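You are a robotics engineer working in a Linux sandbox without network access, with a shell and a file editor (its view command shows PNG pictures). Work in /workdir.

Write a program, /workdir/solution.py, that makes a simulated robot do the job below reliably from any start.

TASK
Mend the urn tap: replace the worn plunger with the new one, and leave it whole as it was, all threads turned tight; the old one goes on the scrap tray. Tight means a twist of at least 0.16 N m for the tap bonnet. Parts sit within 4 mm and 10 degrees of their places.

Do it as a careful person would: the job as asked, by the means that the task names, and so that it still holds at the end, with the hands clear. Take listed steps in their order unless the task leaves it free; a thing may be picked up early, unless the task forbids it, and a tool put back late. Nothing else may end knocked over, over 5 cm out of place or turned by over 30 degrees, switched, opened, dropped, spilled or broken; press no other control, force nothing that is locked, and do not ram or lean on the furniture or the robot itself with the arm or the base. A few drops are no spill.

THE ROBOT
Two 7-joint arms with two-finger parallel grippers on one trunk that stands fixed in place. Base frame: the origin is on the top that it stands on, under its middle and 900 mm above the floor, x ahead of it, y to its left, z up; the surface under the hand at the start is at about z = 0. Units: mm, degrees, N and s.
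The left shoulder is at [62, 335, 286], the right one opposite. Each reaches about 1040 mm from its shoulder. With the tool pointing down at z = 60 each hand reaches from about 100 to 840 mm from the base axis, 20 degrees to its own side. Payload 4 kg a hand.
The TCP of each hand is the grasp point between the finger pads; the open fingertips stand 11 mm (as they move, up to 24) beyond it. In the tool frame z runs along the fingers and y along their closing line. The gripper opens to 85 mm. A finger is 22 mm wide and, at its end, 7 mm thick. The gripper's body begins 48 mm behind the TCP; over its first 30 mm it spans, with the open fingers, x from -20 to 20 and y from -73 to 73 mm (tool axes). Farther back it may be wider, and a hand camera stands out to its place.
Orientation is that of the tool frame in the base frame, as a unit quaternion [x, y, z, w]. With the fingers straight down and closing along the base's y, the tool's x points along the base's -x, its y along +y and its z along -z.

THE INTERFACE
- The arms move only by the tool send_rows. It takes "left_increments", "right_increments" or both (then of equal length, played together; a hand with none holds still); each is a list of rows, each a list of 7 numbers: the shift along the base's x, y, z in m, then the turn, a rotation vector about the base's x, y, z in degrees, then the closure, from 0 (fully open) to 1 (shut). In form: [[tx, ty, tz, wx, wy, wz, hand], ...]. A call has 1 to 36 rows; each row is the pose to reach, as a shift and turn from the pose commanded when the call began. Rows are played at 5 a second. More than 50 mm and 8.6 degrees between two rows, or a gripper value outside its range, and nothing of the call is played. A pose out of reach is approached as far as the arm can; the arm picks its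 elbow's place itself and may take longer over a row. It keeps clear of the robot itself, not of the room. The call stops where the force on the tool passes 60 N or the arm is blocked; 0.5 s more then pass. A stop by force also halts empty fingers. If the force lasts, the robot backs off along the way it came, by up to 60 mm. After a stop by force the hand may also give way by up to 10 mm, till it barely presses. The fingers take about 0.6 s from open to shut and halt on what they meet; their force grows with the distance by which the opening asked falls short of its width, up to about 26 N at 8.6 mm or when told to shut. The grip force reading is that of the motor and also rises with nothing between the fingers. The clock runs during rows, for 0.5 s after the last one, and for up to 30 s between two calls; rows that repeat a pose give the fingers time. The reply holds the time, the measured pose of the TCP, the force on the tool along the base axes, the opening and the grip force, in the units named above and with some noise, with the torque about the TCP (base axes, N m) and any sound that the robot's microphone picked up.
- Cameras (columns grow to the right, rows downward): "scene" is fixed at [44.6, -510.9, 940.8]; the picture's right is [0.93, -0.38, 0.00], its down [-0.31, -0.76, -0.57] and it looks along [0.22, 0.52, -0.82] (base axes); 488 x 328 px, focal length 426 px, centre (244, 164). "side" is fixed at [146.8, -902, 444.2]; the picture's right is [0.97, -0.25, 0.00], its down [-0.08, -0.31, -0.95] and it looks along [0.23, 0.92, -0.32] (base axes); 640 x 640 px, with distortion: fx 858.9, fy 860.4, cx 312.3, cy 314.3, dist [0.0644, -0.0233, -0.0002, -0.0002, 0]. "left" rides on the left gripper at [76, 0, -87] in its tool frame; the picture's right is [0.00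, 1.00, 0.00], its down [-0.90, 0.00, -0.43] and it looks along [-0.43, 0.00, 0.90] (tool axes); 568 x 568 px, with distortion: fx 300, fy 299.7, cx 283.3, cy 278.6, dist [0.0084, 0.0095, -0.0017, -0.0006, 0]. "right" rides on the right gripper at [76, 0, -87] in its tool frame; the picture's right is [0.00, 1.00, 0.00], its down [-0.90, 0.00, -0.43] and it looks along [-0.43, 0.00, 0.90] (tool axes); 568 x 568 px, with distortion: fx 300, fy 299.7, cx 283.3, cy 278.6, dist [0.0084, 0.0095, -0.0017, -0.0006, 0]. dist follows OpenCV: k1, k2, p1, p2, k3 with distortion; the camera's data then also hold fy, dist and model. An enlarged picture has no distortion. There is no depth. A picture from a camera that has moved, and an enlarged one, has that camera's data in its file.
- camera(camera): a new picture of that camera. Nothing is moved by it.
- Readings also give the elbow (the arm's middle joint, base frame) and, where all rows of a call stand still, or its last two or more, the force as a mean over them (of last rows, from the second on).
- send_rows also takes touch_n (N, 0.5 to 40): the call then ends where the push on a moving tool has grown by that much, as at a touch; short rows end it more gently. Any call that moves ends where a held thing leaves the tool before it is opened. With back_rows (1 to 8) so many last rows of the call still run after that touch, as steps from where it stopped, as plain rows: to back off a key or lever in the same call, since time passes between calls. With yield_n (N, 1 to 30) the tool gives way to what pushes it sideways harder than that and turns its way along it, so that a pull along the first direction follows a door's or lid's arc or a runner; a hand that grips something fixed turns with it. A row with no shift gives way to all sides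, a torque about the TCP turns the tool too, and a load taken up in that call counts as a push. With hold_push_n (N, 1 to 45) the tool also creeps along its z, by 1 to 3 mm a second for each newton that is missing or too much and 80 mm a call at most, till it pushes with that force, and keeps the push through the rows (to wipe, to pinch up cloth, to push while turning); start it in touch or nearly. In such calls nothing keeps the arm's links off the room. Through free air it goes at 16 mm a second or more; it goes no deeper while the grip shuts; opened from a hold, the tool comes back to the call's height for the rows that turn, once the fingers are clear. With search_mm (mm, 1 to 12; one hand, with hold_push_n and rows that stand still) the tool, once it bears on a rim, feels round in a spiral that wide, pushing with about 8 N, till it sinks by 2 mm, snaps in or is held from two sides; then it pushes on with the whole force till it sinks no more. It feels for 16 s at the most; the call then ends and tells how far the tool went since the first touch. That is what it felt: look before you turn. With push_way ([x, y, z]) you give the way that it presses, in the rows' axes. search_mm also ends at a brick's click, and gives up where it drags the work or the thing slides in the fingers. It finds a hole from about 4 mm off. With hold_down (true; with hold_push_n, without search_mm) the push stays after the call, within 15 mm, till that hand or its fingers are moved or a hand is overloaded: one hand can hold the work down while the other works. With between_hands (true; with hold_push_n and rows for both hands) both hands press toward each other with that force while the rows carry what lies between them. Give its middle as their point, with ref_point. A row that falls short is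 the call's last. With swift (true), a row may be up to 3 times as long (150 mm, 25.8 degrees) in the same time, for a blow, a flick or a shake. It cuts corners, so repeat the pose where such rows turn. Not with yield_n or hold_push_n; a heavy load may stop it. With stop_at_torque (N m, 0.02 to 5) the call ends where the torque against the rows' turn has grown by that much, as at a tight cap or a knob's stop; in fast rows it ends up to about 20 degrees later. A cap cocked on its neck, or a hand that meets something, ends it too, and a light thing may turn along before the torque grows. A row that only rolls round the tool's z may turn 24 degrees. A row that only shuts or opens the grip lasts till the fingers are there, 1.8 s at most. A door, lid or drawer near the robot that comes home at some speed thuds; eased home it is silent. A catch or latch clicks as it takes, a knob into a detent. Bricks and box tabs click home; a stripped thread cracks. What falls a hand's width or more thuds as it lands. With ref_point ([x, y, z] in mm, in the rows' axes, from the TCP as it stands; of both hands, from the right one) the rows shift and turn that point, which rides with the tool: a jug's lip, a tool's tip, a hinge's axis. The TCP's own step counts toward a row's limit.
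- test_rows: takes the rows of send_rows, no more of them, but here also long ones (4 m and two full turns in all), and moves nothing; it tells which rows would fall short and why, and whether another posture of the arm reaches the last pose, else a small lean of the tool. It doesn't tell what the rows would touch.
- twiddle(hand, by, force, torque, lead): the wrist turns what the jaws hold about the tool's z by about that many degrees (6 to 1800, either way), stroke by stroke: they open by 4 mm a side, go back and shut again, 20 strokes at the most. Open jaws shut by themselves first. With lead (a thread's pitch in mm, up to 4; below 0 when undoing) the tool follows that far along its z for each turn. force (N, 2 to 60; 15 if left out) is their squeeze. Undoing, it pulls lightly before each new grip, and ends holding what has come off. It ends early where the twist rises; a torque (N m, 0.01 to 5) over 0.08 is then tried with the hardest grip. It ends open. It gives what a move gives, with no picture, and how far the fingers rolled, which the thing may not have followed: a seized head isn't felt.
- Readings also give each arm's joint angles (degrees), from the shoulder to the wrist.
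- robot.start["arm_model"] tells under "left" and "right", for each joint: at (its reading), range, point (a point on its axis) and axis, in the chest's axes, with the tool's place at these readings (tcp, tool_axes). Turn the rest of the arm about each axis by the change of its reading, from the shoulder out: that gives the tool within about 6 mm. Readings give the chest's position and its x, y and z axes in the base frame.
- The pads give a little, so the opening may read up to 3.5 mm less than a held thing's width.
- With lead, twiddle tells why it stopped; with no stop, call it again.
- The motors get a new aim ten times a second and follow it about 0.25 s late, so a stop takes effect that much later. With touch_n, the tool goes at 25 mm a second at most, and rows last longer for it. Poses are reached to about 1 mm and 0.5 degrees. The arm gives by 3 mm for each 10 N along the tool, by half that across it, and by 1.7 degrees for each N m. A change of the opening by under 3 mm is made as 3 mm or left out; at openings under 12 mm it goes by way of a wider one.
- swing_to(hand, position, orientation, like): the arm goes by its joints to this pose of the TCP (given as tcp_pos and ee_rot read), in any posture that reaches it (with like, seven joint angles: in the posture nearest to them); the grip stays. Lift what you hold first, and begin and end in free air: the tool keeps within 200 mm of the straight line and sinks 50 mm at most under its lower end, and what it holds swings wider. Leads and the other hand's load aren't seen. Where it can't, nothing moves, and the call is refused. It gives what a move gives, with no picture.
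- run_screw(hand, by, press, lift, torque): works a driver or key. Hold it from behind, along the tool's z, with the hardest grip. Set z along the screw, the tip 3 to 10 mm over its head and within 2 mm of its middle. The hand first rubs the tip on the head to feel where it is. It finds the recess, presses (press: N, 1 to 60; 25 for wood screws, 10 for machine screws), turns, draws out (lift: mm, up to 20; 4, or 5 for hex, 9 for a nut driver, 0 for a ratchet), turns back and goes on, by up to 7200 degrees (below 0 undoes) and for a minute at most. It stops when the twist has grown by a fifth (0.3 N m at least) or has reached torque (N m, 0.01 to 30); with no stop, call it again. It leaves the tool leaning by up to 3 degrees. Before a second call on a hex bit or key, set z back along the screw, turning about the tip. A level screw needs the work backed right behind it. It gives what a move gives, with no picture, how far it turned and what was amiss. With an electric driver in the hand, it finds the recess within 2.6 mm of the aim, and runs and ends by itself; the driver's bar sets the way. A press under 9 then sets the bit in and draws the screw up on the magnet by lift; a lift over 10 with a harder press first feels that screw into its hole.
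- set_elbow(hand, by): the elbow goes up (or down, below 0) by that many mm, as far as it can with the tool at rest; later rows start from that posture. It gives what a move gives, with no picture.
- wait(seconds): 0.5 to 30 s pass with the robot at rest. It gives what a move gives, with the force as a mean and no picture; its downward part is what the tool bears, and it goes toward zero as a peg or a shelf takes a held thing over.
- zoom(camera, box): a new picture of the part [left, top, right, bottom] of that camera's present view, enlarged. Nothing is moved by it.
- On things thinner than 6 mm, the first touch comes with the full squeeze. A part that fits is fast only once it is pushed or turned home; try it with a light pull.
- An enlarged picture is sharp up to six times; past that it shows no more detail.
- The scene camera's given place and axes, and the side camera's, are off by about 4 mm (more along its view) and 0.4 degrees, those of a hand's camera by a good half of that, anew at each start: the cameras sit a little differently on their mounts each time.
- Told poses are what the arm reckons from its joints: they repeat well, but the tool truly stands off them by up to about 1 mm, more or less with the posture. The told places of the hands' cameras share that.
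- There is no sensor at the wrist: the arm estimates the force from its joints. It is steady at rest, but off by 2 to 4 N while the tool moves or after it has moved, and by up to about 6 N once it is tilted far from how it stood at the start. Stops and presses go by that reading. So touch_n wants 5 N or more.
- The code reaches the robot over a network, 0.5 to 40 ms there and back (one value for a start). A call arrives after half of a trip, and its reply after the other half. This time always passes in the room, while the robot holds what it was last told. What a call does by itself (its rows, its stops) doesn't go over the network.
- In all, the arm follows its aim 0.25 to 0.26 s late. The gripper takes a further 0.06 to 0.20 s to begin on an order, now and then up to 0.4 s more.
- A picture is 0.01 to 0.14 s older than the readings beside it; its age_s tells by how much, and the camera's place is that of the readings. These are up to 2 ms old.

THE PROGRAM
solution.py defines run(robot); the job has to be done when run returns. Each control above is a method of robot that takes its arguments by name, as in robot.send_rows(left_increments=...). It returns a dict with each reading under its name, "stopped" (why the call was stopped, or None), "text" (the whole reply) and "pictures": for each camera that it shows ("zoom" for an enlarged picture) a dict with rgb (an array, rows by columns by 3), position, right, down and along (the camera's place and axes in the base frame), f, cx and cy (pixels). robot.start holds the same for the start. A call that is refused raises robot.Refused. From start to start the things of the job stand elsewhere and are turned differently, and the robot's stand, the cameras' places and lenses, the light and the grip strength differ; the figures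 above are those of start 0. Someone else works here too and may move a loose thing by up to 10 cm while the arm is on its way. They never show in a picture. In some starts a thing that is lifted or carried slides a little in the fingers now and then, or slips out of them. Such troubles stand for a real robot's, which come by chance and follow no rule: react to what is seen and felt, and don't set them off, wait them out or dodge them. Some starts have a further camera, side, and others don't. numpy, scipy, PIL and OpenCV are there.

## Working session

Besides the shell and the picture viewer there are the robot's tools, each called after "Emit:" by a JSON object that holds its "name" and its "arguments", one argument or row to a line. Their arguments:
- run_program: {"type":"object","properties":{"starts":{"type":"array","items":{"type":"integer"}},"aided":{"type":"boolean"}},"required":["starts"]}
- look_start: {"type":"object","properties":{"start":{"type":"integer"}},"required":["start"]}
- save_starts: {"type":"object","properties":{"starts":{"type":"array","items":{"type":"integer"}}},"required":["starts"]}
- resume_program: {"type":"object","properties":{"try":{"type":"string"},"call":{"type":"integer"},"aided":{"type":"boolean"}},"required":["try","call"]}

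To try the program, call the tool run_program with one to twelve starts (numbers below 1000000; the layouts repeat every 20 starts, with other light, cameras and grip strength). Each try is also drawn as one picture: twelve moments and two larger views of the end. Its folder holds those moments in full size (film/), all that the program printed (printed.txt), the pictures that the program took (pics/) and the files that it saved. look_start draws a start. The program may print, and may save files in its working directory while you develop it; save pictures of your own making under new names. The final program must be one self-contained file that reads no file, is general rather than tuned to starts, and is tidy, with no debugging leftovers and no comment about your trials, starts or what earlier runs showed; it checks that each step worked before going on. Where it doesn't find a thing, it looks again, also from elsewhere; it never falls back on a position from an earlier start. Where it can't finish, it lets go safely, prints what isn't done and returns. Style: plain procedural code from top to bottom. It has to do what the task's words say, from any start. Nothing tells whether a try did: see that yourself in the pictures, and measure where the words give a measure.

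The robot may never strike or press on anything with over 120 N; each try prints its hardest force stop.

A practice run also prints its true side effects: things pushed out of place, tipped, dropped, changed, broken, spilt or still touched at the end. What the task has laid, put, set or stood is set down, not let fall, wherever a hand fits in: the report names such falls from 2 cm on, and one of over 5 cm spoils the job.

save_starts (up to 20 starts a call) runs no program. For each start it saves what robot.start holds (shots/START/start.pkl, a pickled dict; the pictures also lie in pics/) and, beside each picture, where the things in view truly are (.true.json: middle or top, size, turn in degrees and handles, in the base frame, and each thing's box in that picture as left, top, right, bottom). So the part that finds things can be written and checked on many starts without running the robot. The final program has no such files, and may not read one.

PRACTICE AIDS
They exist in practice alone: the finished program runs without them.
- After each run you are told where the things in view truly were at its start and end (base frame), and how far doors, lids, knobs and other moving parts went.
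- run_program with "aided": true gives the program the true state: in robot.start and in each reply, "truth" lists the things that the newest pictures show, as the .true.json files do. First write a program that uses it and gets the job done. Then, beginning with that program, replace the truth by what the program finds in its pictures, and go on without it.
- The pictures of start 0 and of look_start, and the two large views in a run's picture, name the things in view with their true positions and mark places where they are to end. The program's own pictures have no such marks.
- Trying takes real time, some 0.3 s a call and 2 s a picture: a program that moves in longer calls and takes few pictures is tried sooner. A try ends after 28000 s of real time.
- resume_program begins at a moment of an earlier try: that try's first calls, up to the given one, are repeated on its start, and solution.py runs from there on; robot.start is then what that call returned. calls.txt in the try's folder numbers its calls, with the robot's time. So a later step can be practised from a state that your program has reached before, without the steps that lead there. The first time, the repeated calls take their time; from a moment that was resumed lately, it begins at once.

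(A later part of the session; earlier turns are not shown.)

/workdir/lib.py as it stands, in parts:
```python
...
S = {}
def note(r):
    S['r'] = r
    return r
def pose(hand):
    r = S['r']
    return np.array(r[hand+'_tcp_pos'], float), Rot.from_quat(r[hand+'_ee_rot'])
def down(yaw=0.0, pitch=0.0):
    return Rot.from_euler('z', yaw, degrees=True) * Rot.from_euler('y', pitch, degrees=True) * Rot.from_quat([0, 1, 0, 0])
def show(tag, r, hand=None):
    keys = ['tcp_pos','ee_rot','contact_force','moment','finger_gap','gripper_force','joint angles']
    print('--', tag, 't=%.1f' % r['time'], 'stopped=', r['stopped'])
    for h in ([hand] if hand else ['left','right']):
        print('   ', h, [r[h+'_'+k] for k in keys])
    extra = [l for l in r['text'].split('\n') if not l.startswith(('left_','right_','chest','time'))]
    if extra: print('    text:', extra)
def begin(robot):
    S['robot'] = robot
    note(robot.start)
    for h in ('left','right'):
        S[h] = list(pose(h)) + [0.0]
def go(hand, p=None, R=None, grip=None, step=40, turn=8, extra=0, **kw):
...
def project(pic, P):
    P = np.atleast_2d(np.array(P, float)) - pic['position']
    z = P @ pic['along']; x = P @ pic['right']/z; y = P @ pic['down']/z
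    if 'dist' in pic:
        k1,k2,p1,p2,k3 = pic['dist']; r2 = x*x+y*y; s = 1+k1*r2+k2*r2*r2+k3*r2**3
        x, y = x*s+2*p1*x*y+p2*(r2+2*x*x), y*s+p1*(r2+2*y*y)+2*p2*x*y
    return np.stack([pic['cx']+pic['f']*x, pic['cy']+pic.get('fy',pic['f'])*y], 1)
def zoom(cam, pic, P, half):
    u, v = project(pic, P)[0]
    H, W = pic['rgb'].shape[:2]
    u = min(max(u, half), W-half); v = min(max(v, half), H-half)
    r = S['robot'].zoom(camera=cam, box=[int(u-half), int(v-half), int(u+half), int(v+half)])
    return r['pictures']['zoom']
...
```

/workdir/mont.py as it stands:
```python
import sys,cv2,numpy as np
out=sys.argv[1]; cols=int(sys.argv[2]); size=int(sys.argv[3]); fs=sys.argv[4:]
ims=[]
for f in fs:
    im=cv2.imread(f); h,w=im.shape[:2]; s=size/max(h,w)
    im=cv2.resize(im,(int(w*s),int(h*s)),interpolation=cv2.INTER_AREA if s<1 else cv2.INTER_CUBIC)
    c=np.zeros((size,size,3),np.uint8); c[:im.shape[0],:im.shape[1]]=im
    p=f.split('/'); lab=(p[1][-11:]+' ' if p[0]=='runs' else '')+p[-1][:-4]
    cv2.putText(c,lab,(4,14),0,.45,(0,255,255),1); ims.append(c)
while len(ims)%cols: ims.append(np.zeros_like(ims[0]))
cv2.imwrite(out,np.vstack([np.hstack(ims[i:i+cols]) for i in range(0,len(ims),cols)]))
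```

```bash
cd /workdir; cat runs/003_start0/calls.txt; python3 - <<'EOF'
import pickle
s=pickle.load(open('shots/0/start.pkl','rb'))['pictures']['side']
d={k:(v.tolist() if hasattr(v,'tolist') else v) for k,v in s.items() if k!='rgb'}
open('lib.py','a').write('''
SIDE0 = {k:(np.array(v) if isinstance(v,list) else v) for k,v in %r.items()}
def tw(hand, **kw):
    r = note(S['robot'].twiddle(hand=hand, **kw))
    S[hand] = list(pose(hand)) + [1.0 if r[hand+'_gripper_force']>5 else 1-r[hand+'_finger_gap']/85.2]
    show('twiddle %%s' %% kw, r, hand)
    return r
def tr(r):
    for t in r.get('truth', []):
        if t['name'] not in ('urn tap leaflet','chopping board','scrap tray','spares tray'): print('      T', t['name'], t['centre'], t['size'], t['yaw'], t['tilt'], t['foot_top_z'])
def sidez(P=(225,-71,130), half=70):
    c = project(SIDE0, P)[0]
    tr(S['robot'].zoom(camera='side', box=[int(x) for x in np.r_[c-half, c+half]]))
''' % d)
EOF
cat > body.py <<'EOF'
def run(robot):
    begin(robot)
    for i in range(4):
        r = tw('left', by=-360, force=30, lead=-3)
        sidez()
        if r['left_gripper_force'] > 5: break
    r = go('left', S['left'][0]+[0,0,20], step=5); show('l', r, 'left'); sidez()
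    r = go('left', S['left'][0]+[0,0,70], step=10); show('l', r, 'left'); sidez()
    r = go('left', [330,60,240]); show('l', r, 'left'); sidez(half=55)
EOF
cat lib.py body.py > solution.py
```

```text
1 1.0 s send_rows
2 5.9 s send_rows
3 8.5 s send_rows
4 11.2 s send_rows
5 11.2 s zoom
6 12.9 s send_rows
7 12.9 s zoom
8 45.0 s twiddle
9 45.0 s zoom
10 69.6 s twiddle
11 69.6 s zoom
```

Emit:
{"name": "resume_program", "arguments": {
  "try": "003_start0",
  "call": 11,
  "aided": true
}}

```text
start 0: the program ran to its end; ended at 166 s after 12 calls; force stops 0; side effects: ut bonnet is still touched; picture: runs/004_start0/film.png
truly, at the start (base frame, mm): urn tap body middle [239.0, -68.0, 50.0], turned -77.0 degrees; new plunger middle [267.0, 158.0, 40.0], turned -91.0 degrees; tap bonnet middle [225.0, -71.0, 135.0], turned -77.0 degrees; scrap tray middle [281.0, -260.0, 15.0], turned 36.0 degrees; urn tap leaflet middle [662.0, 120.0, 133.0], turned -85.0 degrees; chopping board middle [650.0, -320.0, 7.0], turned 90.0 degrees; spares tray middle [267.0, 178.0, 9.0], turned -91.0 degrees
truly, at the end (base frame, mm): urn tap body middle [239.0, -68.0, 50.0], turned -77.0 degrees; new plunger middle [267.0, 158.0, 40.0], turned -91.0 degrees; tap spring middle [225.0, -71.0, 105.0], turned -77.0 degrees; tap bonnet middle [330.0, 60.0, 235.0], turned 60.0 degrees; worn plunger middle [225.0, -71.0, 102.0], turned -77.0 degrees; scrap tray middle [281.0, -260.0, 15.0], turned 36.0 degrees; spares tray middle [267.0, 178.0, 9.0], turned -91.0 degrees; urn tap leaflet middle [662.0, 120.0, 133.0], turned -85.0 degrees; chopping board middle [650.0, -320.0, 7.0], turned 90.0 degrees
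], [-2.0, 0.5, -1.4], [0.09, -0.31, 0.25], 41.6, 25.8, [99.4, 32.2, 46.2, 103.2, -26.3, 56.4, -171.8]]
    text: ['fingers rolled: -140.0', 'strokes: 2', 'stopped: it has come off its thread and is still held']
      T urn tap body [239.0, -68.0, 50.0] [140.0, 120.0, 100.0] -77.0 0 [0.0, 100.0]
      T new plunger [267.0, 158.0, 40.0] [23.0, 23.0, 72.0] -91.0 0 [4.0, 76.0]
      T tap bonnet [223.0, -72.0, 149.0] [42.0, 42.0, 90.0] 60.0 2 [103.0, 194.0]
-- l t=162.9 stopped= None
    left [[223.4, -71.7, 174.7], [0.429, 0.903, 0.007, 0.003], [-1.7, 1.5, -2.2], [-0.13, -0.18, 0.46], 41.6, 25.4, [104.5, 32.8, 54.8, 101.7, -29.2, 61.4, -168.7]]
    text: ["left joints allow a turn about the tool's z of: [360.0, -20.0]"]
      T urn tap body [239.0, -68.0, 50.0] [140.0, 120.0, 100.0] -77.0 0 [0.0, 100.0]
      T new plunger [267.0, 158.0, 40.0] [23.0, 23.0, 72.0] -91.0 0 [4.0, 76.0]
      T tap spring [225.0, -71.0, 105.0] [20.0, 19.0, 34.0] -77.0 0 [88.0, 122.0]
      T tap bonnet [223.0, -71.0, 169.0] [42.0, 42.0, 90.0] 60.0 2 [123.0, 215.0]
      T worn plunger [225.0, -71.0, 102.0] [23.0, 23.0, 72.0] -77.0 0 [66.0, 138.0]
-- l t=164.8 stopped= None
    left [[223.9, -71.6, 245.2], [0.429, 0.903, 0.007, 0.003], [-3.4, 0.7, -1.4], [-0.19, -0.37, 0.23], 41.6, 25.8, [112.4, 32.6, 70.1, 94.7, -30.7, 75.2, -166.3]]
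    text: ["left joints allow a turn about the tool's z of: [360.0, -20.0]"]
      T urn tap body [239.0, -68.0, 50.0] [140.0, 120.0, 100.0] -77.0 0 [0.0, 100.0]
      T new plunger [267.0, 158.0, 40.0] [23.0, 23.0, 72.0] -91.0 0 [4.0, 76.0]
      T tap spring [225.0, -71.0, 105.0] [20.0, 19.0, 34.0] -77.0 0 [88.0, 122.0]
      T tap bonnet [224.0, -72.0, 239.0] [42.0, 42.0, 90.0] 60.0 2 [194.0, 285.0]
      T worn plunger [225.0, -71.0, 102.0] [23.0, 23.0, 72.0] -77.0 0 [66.0, 138.0]
-- l t=166.3 stopped= None
    left [[329.8, 60.0, 240.5], [0.429, 0.903, 0.006, 0.004], [-3.3, 1.1, -1.0], [-0.16, -0.54, 0.17], 41.2, 25.9, [96.7, 24.7, 71.8, 104.9, -24.5, 68.4, -146.4]]
    text: ["left joints allow a turn about the tool's z of: [350.0, -70.0]"]
      T urn tap body [239.0, -68.0, 50.0] [140.0, 120.0, 100.0] -77.0 0 [0.0, 100.0]
      T new plunger [267.0, 158.0, 40.0] [23.0, 23.0, 72.0] -91.0 0 [4.0, 76.0]
      T tap spring [225.0, -71.0, 105.0] [20.0, 19.0, 34.0] -77.0 0 [88.0, 122.0]
      T tap bonnet [330.0, 60.0, 235.0] [42.0, 42.0, 90.0] 60.0 2 [189.0, 280.0]
      T worn plunger [225.0, -71.0, 102.0] [23.0, 23.0, 72.0] -77.0 0 [66.0, 138.0]
```

```bash
cd /workdir; cat runs/004_start0/printed.txt | grep -v "body\|new plunger" | head -20; cat runs/004_start0/calls.txt | tail -13; ls runs/004_start0/pics; P=runs/004_start0/pics; python3 mont.py tmp/m.png 3 640 $(ls $P/*zoom.png | tail -6)
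```

```text
-- twiddle {'by': -360, 'force': 30, 'lead': -3} t=110.4 stopped= None
    left [[224.6, -71.5, 145.6], [0.995, -0.095, 0.005, -0.009], [-2.3, 1.4, -0.7], [-0.22, -0.31, 0.21], 62.0, 0.1, [67.0, 28.0, -1.8, 102.1, 2.4, 50.6, -59.3]]
    text: ['fingers rolled: -360.0', 'strokes: 4']
      T tap bonnet [225.0, -71.0, 140.0] [42.0, 42.0, 90.0] -78.0 0 [95.0, 185.0]
-- twiddle {'by': -360, 'force': 30, 'lead': -3} t=152.7 stopped= None
    left [[224.2, -71.4, 148.5], [0.996, -0.092, 0.004, -0.007], [-0.8, 1.1, 0.1], [-0.08, -0.11, 0.13], 62.8, 0.1, [68.5, 27.5, 0.5, 102.2, 0.7, 50.8, -57.8]]
    text: ['fingers rolled: -360.0', 'strokes: 4']
      T tap bonnet [225.0, -71.0, 143.0] [42.0, 42.0, 90.0] -80.0 0 [98.0, 188.0]
-- twiddle {'by': -360, 'force': 30, 'lead': -3} t=161.5 stopped= it has come off its thread and is still held
    left [[223.8, -71.8, 154.3], [0.429, 0.903, 0.007, 0.003], [-2.0, 0.5, -1.4], [0.09, -0.31, 0.25], 41.6, 25.8, [99.4, 32.2, 46.2, 103.2, -26.3, 56.4, -171.8]]
    text: ['fingers rolled: -140.0', 'strokes: 2', 'stopped: it has come off its thread and is still held']
      T tap bonnet [223.0, -72.0, 149.0] [42.0, 42.0, 90.0] 60.0 2 [103.0, 194.0]
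-- l t=162.9 stopped= None
    left [[223.4, -71.7, 174.7], [0.429, 0.903, 0.007, 0.003], [-1.7, 1.5, -2.2], [-0.13, -0.18, 0.46], 41.6, 25.4, [104.5, 32.8, 54.8, 101.7, -29.2, 61.4, -168.7]]
    text: ["left joints allow a turn about the tool's z of: [360.0, -20.0]"]
      T tap spring [225.0, -71.0, 105.0] [20.0, 19.0, 34.0] -77.0 0 [88.0, 122.0]
      T tap bonnet [223.0, -71.0, 169.0] [42.0, 42.0, 90.0] 60.0 2 [123.0, 215.0]
      T worn plunger [225.0, -71.0, 102.0] [23.0, 23.0, 72.0] -77.0 0 [66.0, 138.0]
-- l t=164.8 stopped= None
    left [[223.9, -71.6, 245.2], [0.429, 0.903, 0.007, 0.003], [-3.4, 0.7, -1.4], [-0.19, -0.37, 0.23], 41.6, 25.8, [112.4, 32.6, 70.1, 94.7, -30.7, 75.2, -166.3]]
11 69.6 s zoom
12 110.4 s twiddle
13 110.5 s zoom
14 152.7 s twiddle
15 152.7 s zoom
16 161.5 s twiddle
17 161.5 s zoom
18 162.9 s send_rows
19 162.9 s zoom
20 164.8 s send_rows
21 164.8 s zoom
22 166.3 s send_rows
23 166.3 s zoom
016_zoom.json
016_zoom.png
019_zoom.json
019_zoom.png
022_zoom.json
022_zoom.png
025_zoom.json
025_zoom.png
027_zoom.json
027_zoom.png
029_zoom.json
029_zoom.png
031_zoom.json
031_zoom.png
```

View /workdir/tmp/m.png

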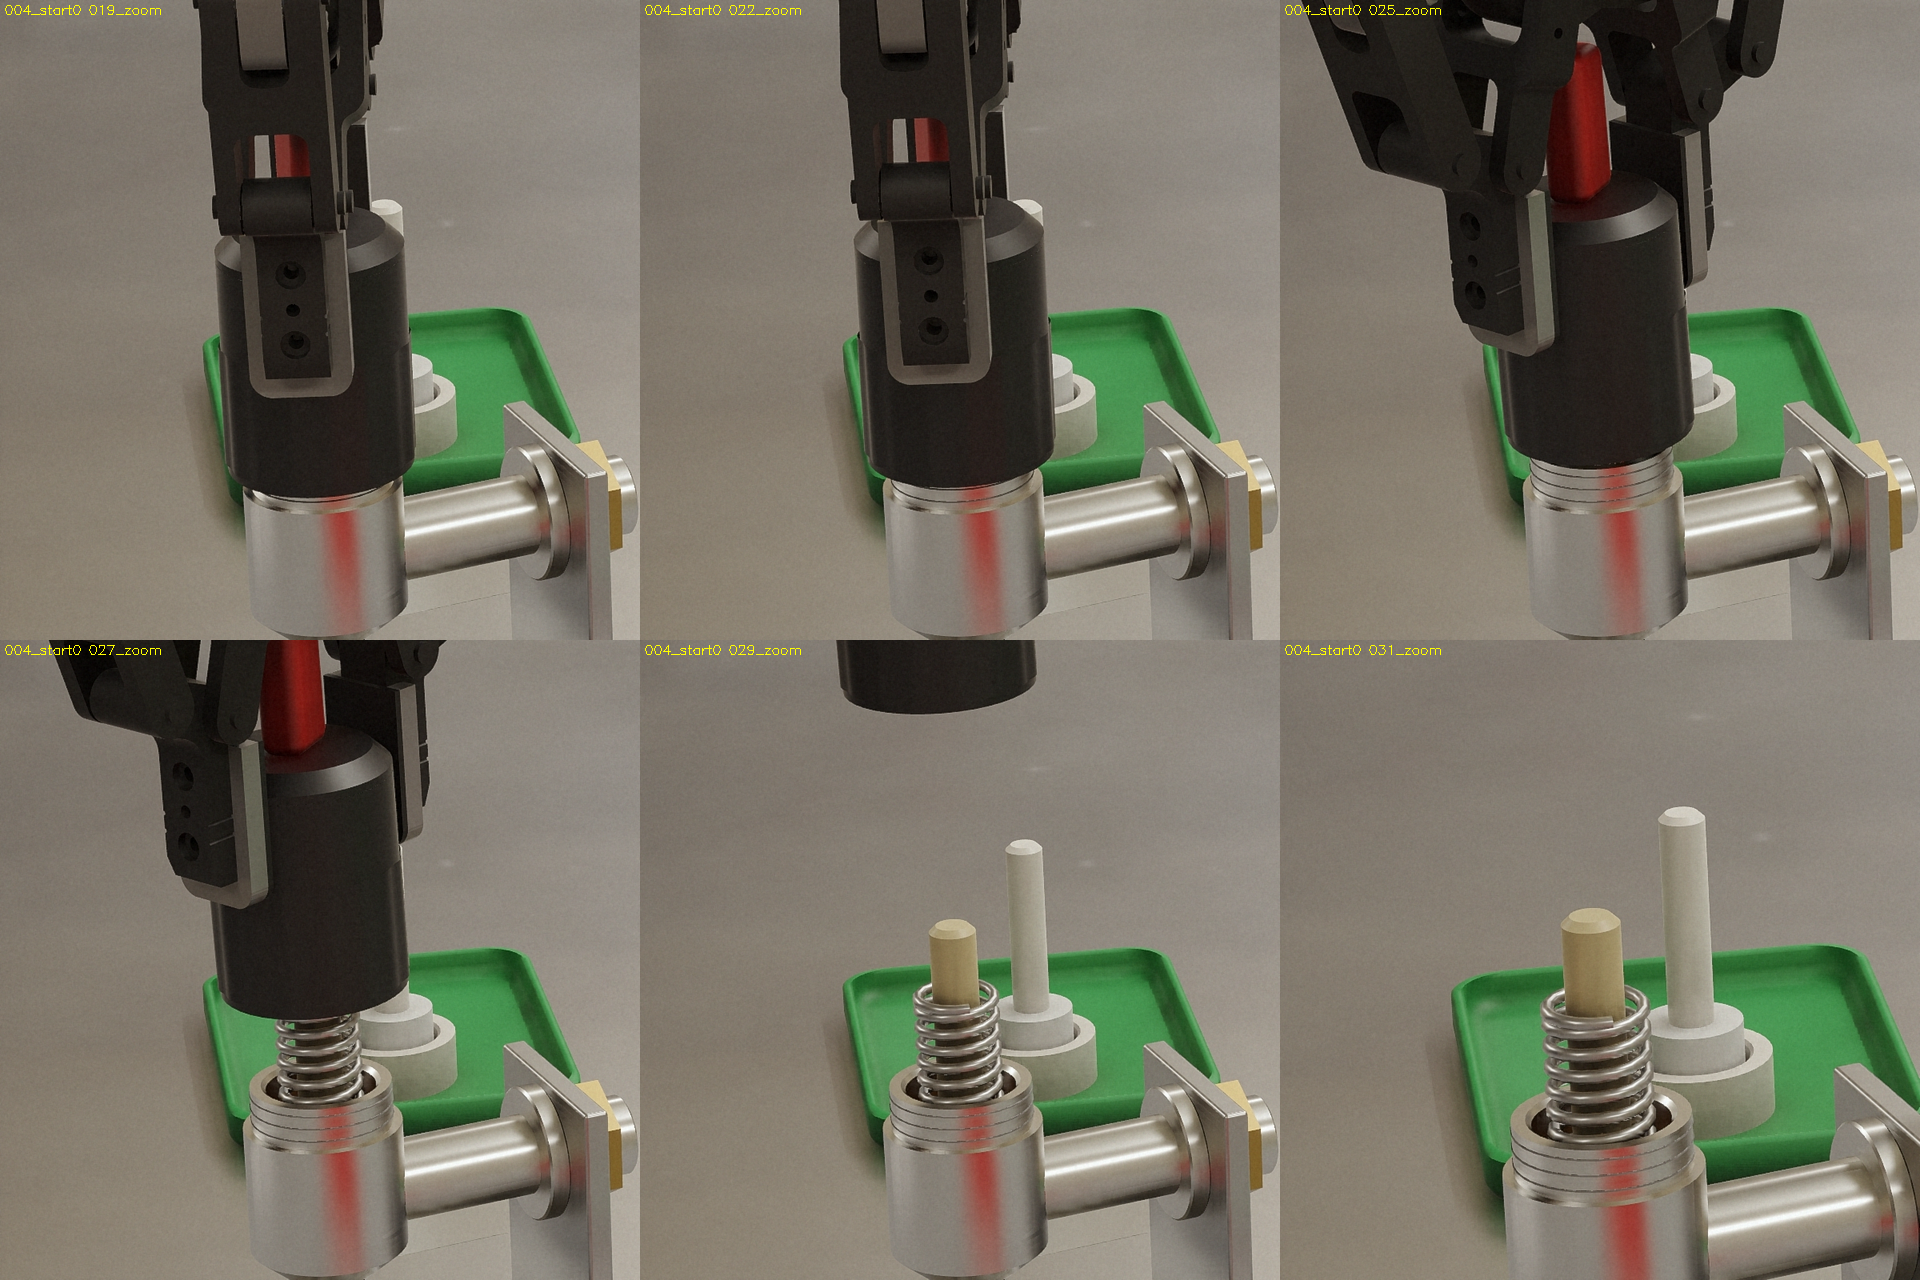

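```bash
cd /workdir; python3 - <<'EOF'
s=open('lib.py').read()
s=s.replace("""    if extra: print('    text:', extra)""","""    extra = [l for l in extra if 'joints allow' not in l]
    if extra: print('    text:', extra)""")
s=s.replace("S[h] = list(pose(h)) + [0.0]","S[h] = list(pose(h)) + [1.0 if robot.start[h+'_gripper_force']>5 else 1-robot.start[h+'_finger_gap']/85.2]")
s=s.replace("'spares tray'): print","'spares tray','urn tap body'): print")
s+='''
def handz(P, half=60, h='left'):
    pic = S['robot'].camera(camera=h)['pictures'][h]
    return zoom(h, pic, P, half)
def gap(mm): return 1-mm/85.2
'''
open('lib.py','w').write(s)
EOF
cat > body.py <<'EOF'
def run(robot):
    begin(robot)
    h='left'
    r = go(h, [370,40,240], down(170))
    r = go(h, [370,40,60]); show('above', r, h)
    handz([370,40,40], 130)
    r = go(h, [370,40,40], step=2, touch_n=6); show('touch', r, h); tr(r)
    r = go(h, grip=gap(65), extra=2)
    r = go(h, [370,40,200]); 
    handz([370,40,60], 60)
    r = go(h, [225,-71,200], grip=gap(40), extra=1)
    handz([225,-71,115], 50)
    r = go(h, [225,-71,128], step=15, extra=1); show('at spring', r, h); sidez()
    r = go(h, grip=1, extra=2); show('grip spring', r, h); sidez()
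    r = go(h, [225,-71,190], step=10); show('lift', r, h); sidez()
    handz([225,-71,170], 60)
    r = go(h, [345,110,190]); r = go(h, [345,110,50]); 
    r = go(h, [345,110,32], step=2, touch_n=6); show('touch', r, h); tr(r)
    r = go(h, grip=gap(40), extra=2)
    r = go(h, [345,110,100]); handz([345,110,17], 50)
    r = go(h, [345,110,200]); r = go(h, [225,-71,200], extra=1)
    handz([225,-71,115], 50)
    r = go(h, [225,-71,135], step=15, extra=1); show('at plunger', r, h)
    r = go(h, grip=1, extra=2); show('grip plunger', r, h); sidez()
    for z in (137,140,145,155,165,190):
        r = go(h, [225,-71,z], step=5, extra=1); show('lift', r, h)
    sidez()
    handz([225,-71,150], 70)
    r = go(h, [281,-260,190]); r = go(h, [281,-260,85]); 
    r = go(h, [281,-260,62], step=2, touch_n=6); show('touch', r, h); tr(r)
    r = go(h, grip=gap(40), extra=2)
    r = go(h, [281,-260,150]); handz([281,-260,40], 70)
    r = go(h, [281,-260,200]); r = go(h, [225,-71,200], extra=1)
    r = go(h, [225,-71,150], extra=1)
    handz([225,-71,100], 50); sidez()
EOF
cat lib.py body.py > solution.py
```

```text
(no output)
```

Emit:
{"name": "resume_program", "arguments": {
  "try": "004_start0",
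  "call": 23,
  "aided": true
}}

```text
start 0: the program ran to its end; ended at 216 s after 56 calls; force stops 0; side effects: none; picture: runs/005_start0/film.png
truly, at the start (base frame, mm): urn tap body middle [239.0, -68.0, 50.0], turned -77.0 degrees; new plunger middle [267.0, 158.0, 40.0], turned -91.0 degrees; tap bonnet middle [225.0, -71.0, 135.0], turned -77.0 degrees; scrap tray middle [281.0, -260.0, 15.0], turned 36.0 degrees; urn tap leaflet middle [662.0, 120.0, 133.0], turned -85.0 degrees; chopping board middle [650.0, -320.0, 7.0], turned 90.0 degrees; spares tray middle [267.0, 178.0, 9.0], turned -91.0 degrees
truly, at the end (base frame, mm): urn tap body middle [239.0, -68.0, 50.0], turned -77.0 degrees; new plunger middle [267.0, 158.0, 40.0], turned -91.0 degrees; tap spring middle [345.0, 109.0, 17.0], turned -81.0 degrees; tap bonnet middle [370.0, 40.0, 45.0], turned -79.0 degrees; worn plunger middle [280.0, -260.0, 40.0], turned -80.0 degrees; scrap tray middle [281.0, -260.0, 15.0], turned 36.0 degrees; spares tray middle [267.0, 178.0, 9.0], turned -91.0 degrees; chopping board middle [650.0, -320.0, 7.0], turned 90.0 degrees
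6.3, [86.2, 29.6, 26.9, 104.8, -17.0, 49.3, -41.2]]
-- lift t=199.4 stopped= None
    left [[225.1, -70.1, 138.3], [0.996, -0.087, 0.002, 0.001], [-1.0, 0.1, -5.8], [0.16, -0.21, 0.3], 10.0, 25.9, [86.3, 29.4, 27.0, 104.6, -16.8, 49.8, -41.4]]
-- lift t=200.3 stopped= None
    left [[224.5, -70.2, 144.6], [0.996, -0.087, 0.002, 0.001], [-1.2, 0.1, -6.5], [-0.04, -0.41, 0.41], 10.0, 26.0, [86.5, 28.8, 27.2, 104.1, -16.4, 50.8, -41.8]]
-- lift t=201.4 stopped= None
    left [[224.2, -70.4, 155.4], [0.996, -0.088, 0.002, 0.001], [-0.7, 1.1, -7.4], [-0.1, -0.2, 0.33], 10.0, 25.7, [86.9, 27.7, 27.5, 103.3, -15.6, 52.5, -42.5]]
-- lift t=202.5 stopped= None
    left [[224.4, -70.4, 167.5], [0.996, -0.087, 0.002, 0.002], [-1.9, 0.4, -0.9], [-0.12, -0.05, 0.3], 10.0, 25.9, [87.2, 26.7, 27.8, 102.3, -14.9, 54.4, -43.1]]
-- lift t=204.2 stopped= None
    left [[225.1, -70.3, 190.1], [0.996, -0.087, 0.002, 0.001], [-1.1, 0.3, -0.9], [0.06, -0.06, 0.27], 10.0, 25.5, [87.5, 24.9, 28.3, 100.3, -13.5, 58.0, -44.3]]
      T new plunger [267.0, 158.0, 40.0] [23.0, 23.0, 72.0] -91.0 0 [4.0, 76.0]
      T tap spring [345.0, 109.0, 17.0] [20.0, 19.0, 34.0] -81.0 0 [0.0, 34.0]
      T tap bonnet [370.0, 40.0, 45.0] [42.0, 42.0, 90.0] -79.0 0 [0.0, 90.0]
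      T worn plunger [224.0, -70.0, 157.0] [23.0, 23.0, 72.0] -77.0 0 [121.0, 193.0]
-- touch t=209.6 stopped= stopped in row 9 (left hand): the force on the tool changed by as much as was asked; the commanded pose now lies on the row's line, as far along as the tool got
    left [[280.6, -259.5, 73.3], [0.996, -0.087, 0.002, 0.001], [-2.2, 1.0, 1.7], [-0.09, -0.34, 0.36], 10.0, 25.8, [80.1, 56.9, 24.6, 61.6, -22.4, 65.7, -46.4]]
    text: ["stopped in row 9 (left hand): the force on the tool changed by as much as was asked; the commanded pose now lies on the row's line, as far along as the tool got"]
      T new plunger [267.0, 158.0, 40.0] [23.0, 23.0, 72.0] -91.0 0 [4.0, 76.0]
      T tap spring [345.0, 109.0, 17.0] [20.0, 19.0, 34.0] -81.0 0 [0.0, 34.0]
      T tap bonnet [370.0, 40.0, 45.0] [42.0, 42.0, 90.0] -79.0 0 [0.0, 90.0]
      T worn plunger [280.0, -260.0, 40.0] [23.0, 23.0, 72.0] -80.0 0 [4.0, 76.0]
      T new plunger [267.0, 158.0, 40.0] [23.0, 23.0, 72.0] -91.0 0 [4.0, 76.0]
      T tap spring [345.0, 109.0, 17.0] [20.0, 19.0, 34.0] -81.0 0 [0.0, 34.0]
      T tap bonnet [370.0, 40.0, 45.0] [42.0, 42.0, 90.0] -79.0 0 [0.0, 90.0]
      T worn plunger [280.0, -260.0, 40.0] [23.0, 23.0, 72.0] -80.0 0 [4.0, 76.0]
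```

```bash
cd /workdir; cut -c1-200 runs/005_start0/printed.txt | grep -v "T new\|T tap bonnet" | sed 's/, \[[-0-9., ]*\]\]$//' | head -90; P=runs/005_start0/pics; python3 mont.py tmp/m.png 5 400 $(ls $P/*zoom.png | tail -n +2)
```

```text
-- above t=172.0 stopped= None
    left [[370.1, 40.3, 59.3], [0.997, -0.083, 0.002, 0.001], [-1.4, 0.1, -1.7], [0.05, -0.18, 0.16], 41.2, 25.7
-- touch t=173.9 stopped= stopped in row 7 (left hand): the force on the tool changed by as much as was asked; the commanded pose now lies on the row's line, as far along as the tool got
    left [[369.7, 40.3, 51.0], [0.996, -0.084, 0.001, 0.001], [-2.2, 0.1, 0.6], [0.04, -0.36, 0.43], 41.2, 26.4
    text: ["stopped in row 7 (left hand): the force on the tool changed by as much as was asked; the commanded pose now lies on the row's line, as far along as the tool got"]
-- at spring t=180.1 stopped= None
    left [[225.0, -70.6, 128.0], [0.996, -0.084, 0.002, 0.001], [-1.3, -0.2, -1.1], [0.11, -0.36, 0.41], 39.6, 0.0
      T tap spring [225.0, -71.0, 105.0] [20.0, 19.0, 34.0] -77.0 0 [88.0, 122.0]
      T worn plunger [225.0, -71.0, 102.0] [23.0, 23.0, 72.0] -77.0 0 [66.0, 138.0]
-- grip spring t=181.6 stopped= None
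    left [[224.9, -70.6, 128.2], [0.996, -0.084, 0.002, 0.001], [-1.2, -0.2, -0.7], [0.1, -0.35, 0.41], 19.2, 25.6
      T tap spring [225.0, -71.0, 105.0] [20.0, 19.0, 34.0] -77.0 0 [88.0, 122.0]
      T worn plunger [225.0, -71.0, 102.0] [23.0, 23.0, 72.0] -77.0 0 [66.0, 138.0]
-- lift t=183.6 stopped= None
    left [[225.1, -71.1, 190.3], [0.996, -0.084, 0.002, 0.002], [-3.1, 0.6, -1.3], [-0.12, -0.48, 0.2], 19.2, 25.4
      T tap spring [224.0, -71.0, 167.0] [20.0, 19.0, 34.0] -77.0 0 [150.0, 184.0]
      T worn plunger [225.0, -71.0, 102.0] [23.0, 23.0, 72.0] -77.0 0 [66.0, 138.0]
-- touch t=188.9 stopped= stopped in row 9 (left hand): the force on the tool changed by as much as was asked; the commanded pose now lies on the row's line, as far along as the tool got
    left [[345.5, 109.4, 37.8], [0.997, -0.083, 0.002, 0.001], [-0.7, 0.7, -0.3], [-0.04, -0.19, 0.23], 18.9, 25.8
    text: ["stopped in row 9 (left hand): the force on the tool changed by as much as was asked; the commanded pose now lies on the row's line, as far along as the tool got"]
      T tap spring [345.0, 110.0, 17.0] [20.0, 19.0, 34.0] -81.0 0 [0.0, 34.0]
      T worn plunger [225.0, -71.0, 102.0] [23.0, 23.0, 72.0] -77.0 0 [66.0, 138.0]
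-- at plunger t=196.1 stopped= None
    left [[225.1, -70.5, 135.2], [0.997, -0.083, 0.002, 0.001], [-1.7, -0.4, 1.6], [0.18, -0.34, 0.35], 40.0, 0.0
-- grip plunger t=197.6 stopped= None
    left [[225.1, -70.4, 135.3], [0.996, -0.087, 0.002, 0.002], [-1.3, 0.5, 1.7], [-0.01, -0.17, 0.28], 10.0, 25.4
      T tap spring [345.0, 109.0, 17.0] [20.0, 19.0, 34.0] -81.0 0 [0.0, 34.0]
      T worn plunger [225.0, -71.0, 102.0] [23.0, 23.0, 72.0] -77.0 1 [66.0, 138.0]
-- lift t=198.5 stopped= None
    left [[225.1, -70.5, 135.3], [0.996, -0.087, 0.002, 0.002], [-1.0, -0.8, -3.9], [-0.03, -0.2, 0.29], 10.0, 26.3
-- lift t=199.4 stopped= None
    left [[225.1, -70.1, 138.3], [0.996, -0.087, 0.002, 0.001], [-1.0, 0.1, -5.8], [0.16, -0.21, 0.3], 10.0, 25.9
-- lift t=200.3 stopped= None
    left [[224.5, -70.2, 144.6], [0.996, -0.087, 0.002, 0.001], [-1.2, 0.1, -6.5], [-0.04, -0.41, 0.41], 10.0, 26.0
-- lift t=201.4 stopped= None
    left [[224.2, -70.4, 155.4], [0.996, -0.088, 0.002, 0.001], [-0.7, 1.1, -7.4], [-0.1, -0.2, 0.33], 10.0, 25.7
-- lift t=202.5 stopped= None
    left [[224.4, -70.4, 167.5], [0.996, -0.087, 0.002, 0.002], [-1.9, 0.4, -0.9], [-0.12, -0.05, 0.3], 10.0, 25.9
-- lift t=204.2 stopped= None
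    left [[225.1, -70.3, 190.1], [0.996, -0.087, 0.002, 0.001], [-1.1, 0.3, -0.9], [0.06, -0.06, 0.27], 10.0, 25.5
      T tap spring [345.0, 109.0, 17.0] [20.0, 19.0, 34.0] -81.0 0 [0.0, 34.0]
      T worn plunger [224.0, -70.0, 157.0] [23.0, 23.0, 72.0] -77.0 0 [121.0, 193.0]
-- touch t=209.6 stopped= stopped in row 9 (left hand): the force on the tool changed by as much as was asked; the commanded pose now lies on the row's line, as far along as the tool got
    left [[280.6, -259.5, 73.3], [0.996, -0.087, 0.002, 0.001], [-2.2, 1.0, 1.7], [-0.09, -0.34, 0.36], 10.0, 25.8
    text: ["stopped in row 9 (left hand): the force on the tool changed by as much as was asked; the commanded pose now lies on the row's line, as far along as the tool got"]
      T tap spring [345.0, 109.0, 17.0] [20.0, 19.0, 34.0] -81.0 0 [0.0, 34.0]
      T worn plunger [280.0, -260.0, 40.0] [23.0, 23.0, 72.0] -80.0 0 [4.0, 76.0]
      T tap spring [345.0, 109.0, 17.0] [20.0, 19.0, 34.0] -81.0 0 [0.0, 34.0]
      T worn plunger [280.0, -260.0, 40.0] [23.0, 23.0, 72.0] -80.0 0 [4.0, 76.0]
```

View /workdir/tmp/m.png

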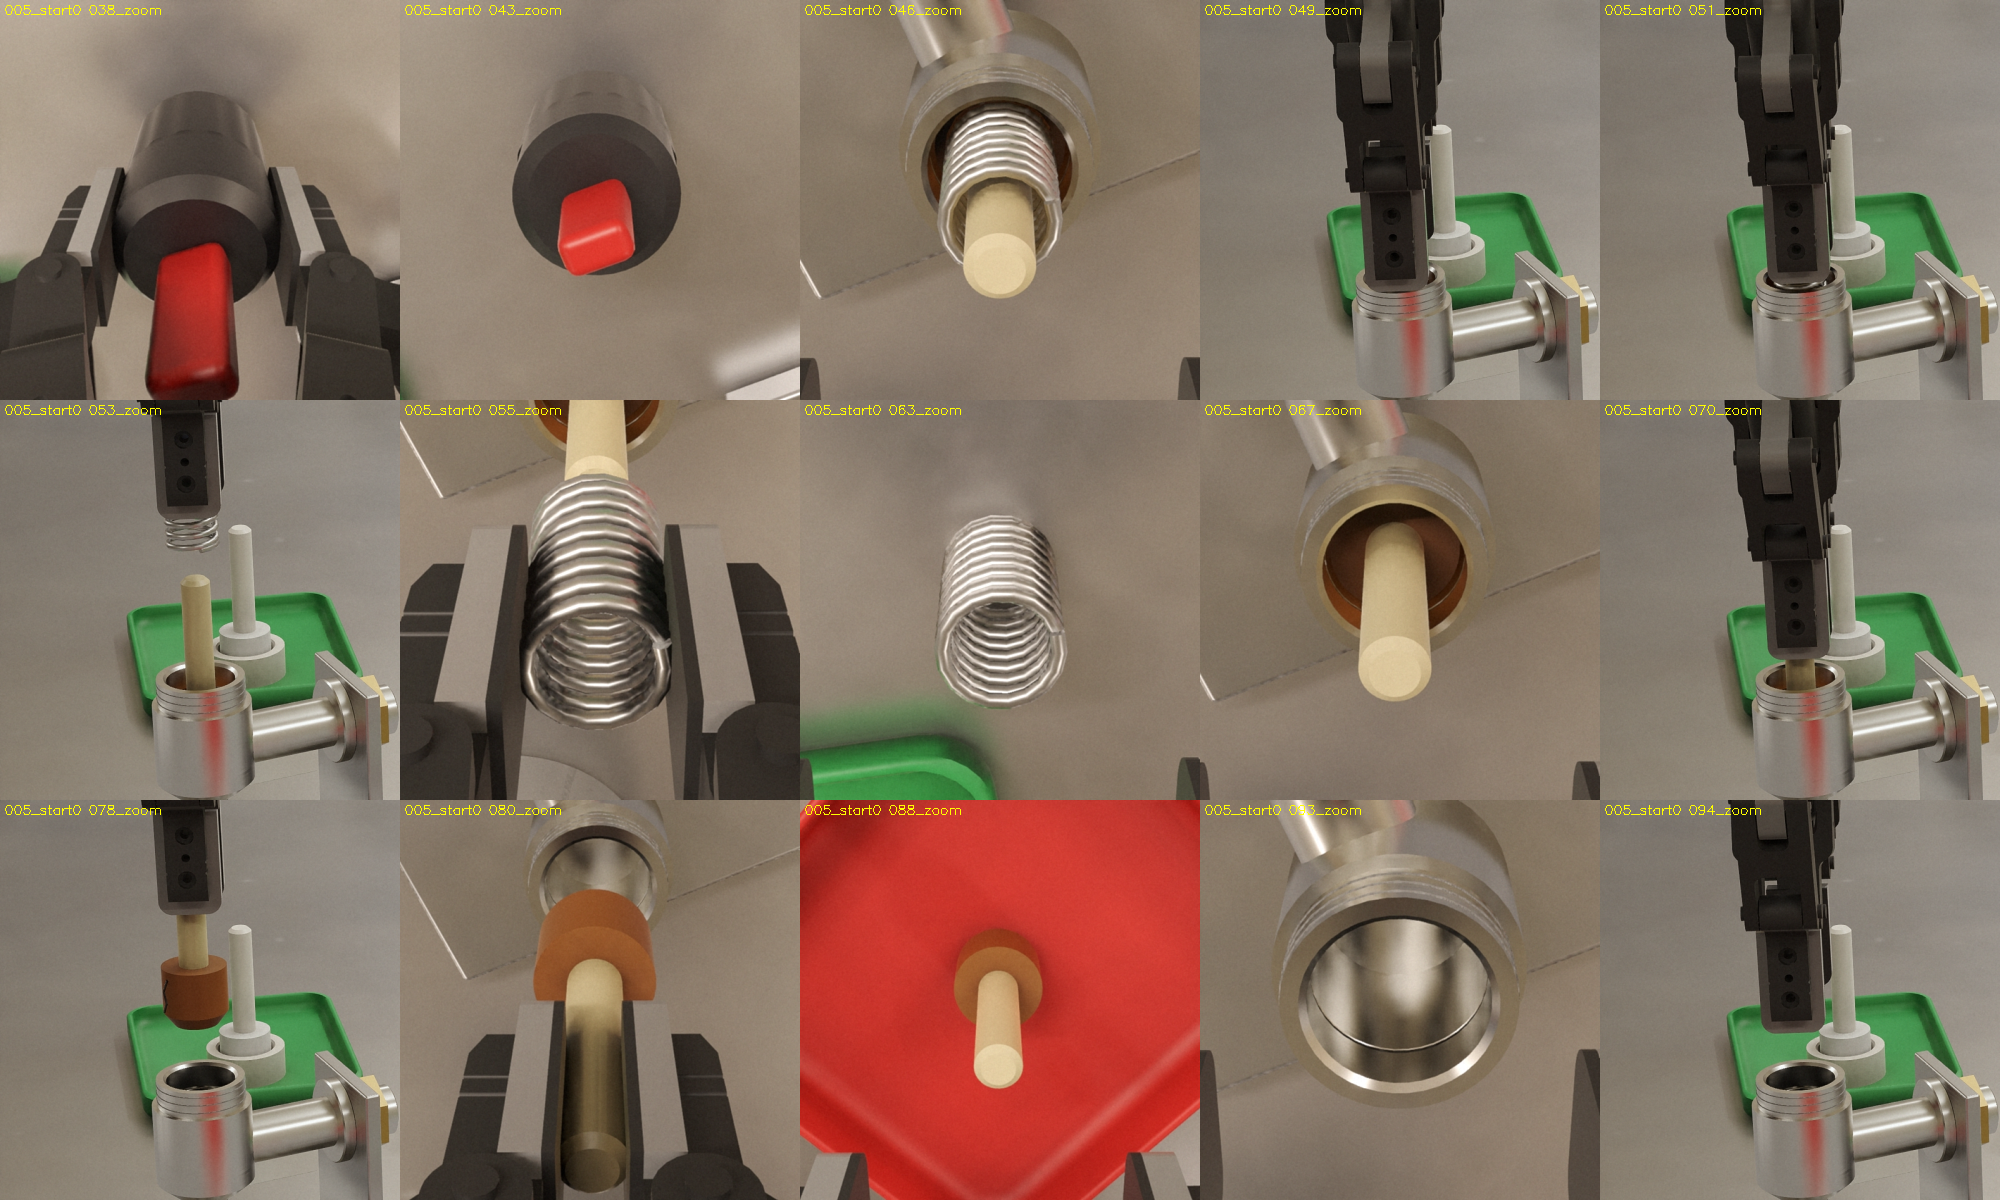

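```bash
cd /workdir; tail -2 runs/005_start0/calls.txt; python3 - <<'EOF'
s=open('lib.py').read()
a=s.index('def show'); b=s.index('def begin')
s=s[:a]+'''def yaw_of(R):
    x = R.apply([-1,0,0]); return math.degrees(math.atan2(x[1], x[0]))
def show(tag, r, hand='left'):
    h = hand
    extra = [l[:110] for l in r['text'].split('\\n') if not l.startswith(('left','right','chest','time'))]
    print('%s t=%.0f' % (tag, r['time']), r[h+'_tcp_pos'], 'yaw %.1f' % yaw_of(Rot.from_quat(r[h+'_ee_rot'])), 'F', r[h+'_contact_force'], 'Mz', r[h+'_moment'][2], 'g', r[h+'_finger_gap'], r[h+'_gripper_force'], extra or '')
'''+s[b:]
s=s.replace("def tr(r):","def tr(r, only=''):").replace("if t['name'] not in","if only in t['name'] and t['name'] not in").replace("t['size'], ","")
s=s.replace("def sidez(P=(225,-71,130), half=70):","def sidez(only='', P=(225,-71,130), half=70):").replace("c+half]]))","c+half]]), only)")
open('lib.py','w').write(s)
EOF
cat > body.py <<'EOF'
def run(robot):
    begin(robot)
    h='left'
    go(h, [225,-71,200]); go(h, [267,158,200]); go(h, [267,158,120], extra=1); handz([267,158,50], 50)
    r = go(h, [267,158,73], step=15, extra=1)
    r = go(h, grip=1, extra=2); show('grip', r)
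    for z in (76,82,90,100,180):
        r = go(h, [267,158,z], step=10, extra=1); show('lift', r)
    r = go(h, [225,-71,180], extra=1); handz([225,-71,125], 60); sidez('new')
    r = go(h, [225,-71,172], extra=1)
    r = go(h, [225,-71,125], step=3, touch_n=16); show('insert', r); sidez('new')
    r = go(h, grip=gap(40), extra=2); sidez('new')
    go(h, [225,-71,200]); go(h, [345,109,200]); go(h, [345,109,100], extra=1); 
    r = go(h, [345,109,41], step=15, extra=1)
    r = go(h, grip=1, extra=2); show('grip', r)
    go(h, [345,109,195]); r = go(h, [225,-71,195], extra=1); sidez('spring')
    r = go(h, [225,-71,123], step=3, touch_n=7); show('spring', r); sidez('spring')
    r = go(h, grip=gap(40), extra=2); 
    go(h, [225,-71,210]); sidez('spring');  go(h, [370,40,210], grip=gap(65)); 
    r = go(h, [370,40,50], step=20, extra=1)
    r = go(h, grip=1, extra=2); show('grip', r)
    go(h, [370,40,205]); r = go(h, [225,-71,205], extra=1); sidez('bonnet')
    r = go(h, [225,-71,140], step=3, touch_n=7); show('bonnet', r); sidez('bonnet')
    r = note(robot.wait(seconds=1)); show('wait', r)
EOF
cat lib.py body.py > solution.py
```

```text
78 215.9 s zoom
79 215.9 s zoom
```

Emit:
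{"name": "resume_program", "arguments": {
  "try": "005_start0",
  "call": 79,
  "aided": true
}}

```text
start 0: the program ran to its end; ended at 270 s after 43 calls; force stops 0; side effects: ut bonnet is still touched; picture: runs/006_start0/film.png
truly, at the start (base frame, mm): urn tap body middle [239.0, -68.0, 50.0], turned -77.0 degrees; new plunger middle [267.0, 158.0, 40.0], turned -91.0 degrees; tap bonnet middle [225.0, -71.0, 135.0], turned -77.0 degrees; scrap tray middle [281.0, -260.0, 15.0], turned 36.0 degrees; urn tap leaflet middle [662.0, 120.0, 133.0], turned -85.0 degrees; chopping board middle [650.0, -320.0, 7.0], turned 90.0 degrees; spares tray middle [267.0, 178.0, 9.0], turned -91.0 degrees
truly, at the end (base frame, mm): urn tap body middle [239.0, -68.0, 50.0], turned -77.0 degrees; new plunger middle [225.0, -72.0, 102.0], turned -90.0 degrees; tap spring middle [224.0, -70.0, 105.0], turned -78.0 degrees; tap bonnet middle [224.0, -71.0, 143.0], turned -84.0 degrees; worn plunger middle [280.0, -260.0, 40.0], turned -77.0 degrees; scrap tray middle [281.0, -260.0, 15.0], turned 36.0 degrees; spares tray middle [267.0, 178.0, 9.0], turned -91.0 degrees; chopping board middle [650.0, -320.0, 7.0], turned 90.0 degrees
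grip t=222 [267.3, 157.8, 72.8] yaw 170.5 F [-1.0, 1.5, 0.4] Mz 0.25 g 10.0 25.5 
lift t=223 [267.5, 157.6, 75.8] yaw 170.4 F [-0.9, 1.1, -1.2] Mz 0.21 g 10.0 25.5 
lift t=224 [267.7, 157.8, 82.4] yaw 170.4 F [-0.8, 1.3, -2.8] Mz 0.42 g 10.0 25.5 
lift t=225 [267.1, 158.2, 90.1] yaw 170.4 F [-1.4, 1.5, -2.2] Mz 0.3 g 10.0 25.2 
lift t=226 [267.2, 158.0, 99.9] yaw 170.5 F [-1.9, 0.5, -1.1] Mz 0.13 g 10.0 26.0 
lift t=228 [267.4, 158.5, 179.7] yaw 170.4 F [-1.8, 1.3, -1.4] Mz 0.12 g 10.0 26.3 
      T new plunger [224.0, -71.0, 147.0] -91.0 0 [111.0, 183.0]
insert t=235 [225.2, -71.6, 134.7] yaw 170.4 F [-3.6, 1.2, 0.9] Mz 0.42 g 10.0 25.4 ['stopped in row 16 (left hand): the force on the tool changed by as much as was asked; the commanded pose now l']
      T new plunger [225.0, -72.0, 102.0] -90.0 0 [66.0, 138.0]
      T new plunger [225.0, -72.0, 102.0] -90.0 0 [66.0, 138.0]
grip t=244 [345.3, 109.4, 40.6] yaw 170.5 F [-1.7, 0.4, 0.8] Mz 0.49 g 19.2 25.8 
      T tap spring [224.0, -70.0, 171.0] -78.0 0 [154.0, 188.0]
spring t=252 [224.8, -70.4, 128.4] yaw 170.4 F [-2.7, 0.5, 0.5] Mz 0.38 g 19.2 25.3 ['stopped in row 24 (left hand): the force on the tool changed by as much as was asked; the commanded pose now l']
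      T tap spring [224.0, -70.0, 105.0] -78.0 0 [88.0, 122.0]
      T tap spring [224.0, -70.0, 105.0] -78.0 0 [88.0, 122.0]
grip t=260 [370.0, 40.1, 50.0] yaw 170.4 F [-2.6, 1.6, -0.4] Mz 0.4 g 41.2 25.3 
      T tap bonnet [225.0, -71.0, 200.0] -84.0 0 [154.0, 245.0]
bonnet t=268 [224.6, -71.1, 148.2] yaw 170.4 F [-1.3, 1.1, 0.3] Mz 0.17 g 40.8 24.4 ['stopped in row 22 (left hand): the force on the tool changed by as much as was asked; the commanded pose now l']
      T tap bonnet [224.0, -71.0, 143.0] -84.0 0 [98.0, 188.0]
wait t=270 [224.6, -71.1, 148.3] yaw 170.4 F [-1.5, 1.2, 0.2] Mz 0.18 g 40.8 23.7
```

```bash
cd /workdir; tail -1 runs/006_start0/calls.txt; cat >> lib.py <<'EOF'
def roll(hand, by, dz, step=20, grip=None, extra=0, **kw):
    p0, R0, g0 = S[hand]
    g = g0 if grip is None else grip
    n = max(1, math.ceil(abs(by)/step))
    rows = [[0,0,dz/1000*k/n,0,0,by*k/n,g] for k in range(1,n+1)]
    rows += [rows[-1]]*extra
    r = note(S['robot'].send_rows(**{hand+'_increments': rows}, **kw))
    S[hand] = list(pose(hand))+[g] if r['stopped'] else [p0+[0,0,dz], Rot.from_euler('z',by,degrees=True)*R0, g]
    return r
EOF
cat > body.py <<'EOF'
def run(robot):
    begin(robot)
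    h='left'
    r = roll(h, -90, -1.5, stop_at_torque=0.2); show('turn', r); tr(r,'bonnet')
    for i in range(8):
        go(h, grip=gap(56))
        roll(h, 260-yaw_of(S[h][1])%360, 0, step=24)
        r = go(h, grip=1, extra=1); show('grip', r)
        r = roll(h, -180, -1.3, step=10, stop_at_torque=0.2); show('turn', r); tr(r,'bonnet')
        if r['stopped']: break
    sidez('bonnet')
    r = note(robot.wait(seconds=1)); show('wait', r)
    for i in range(8):
        r = roll(h, -3, 0, step=1, extra=2); show('more', r); tr(r,'bonnet')
EOF
cat lib.py body.py > solution.py
```

```text
122 269.8 s wait
```

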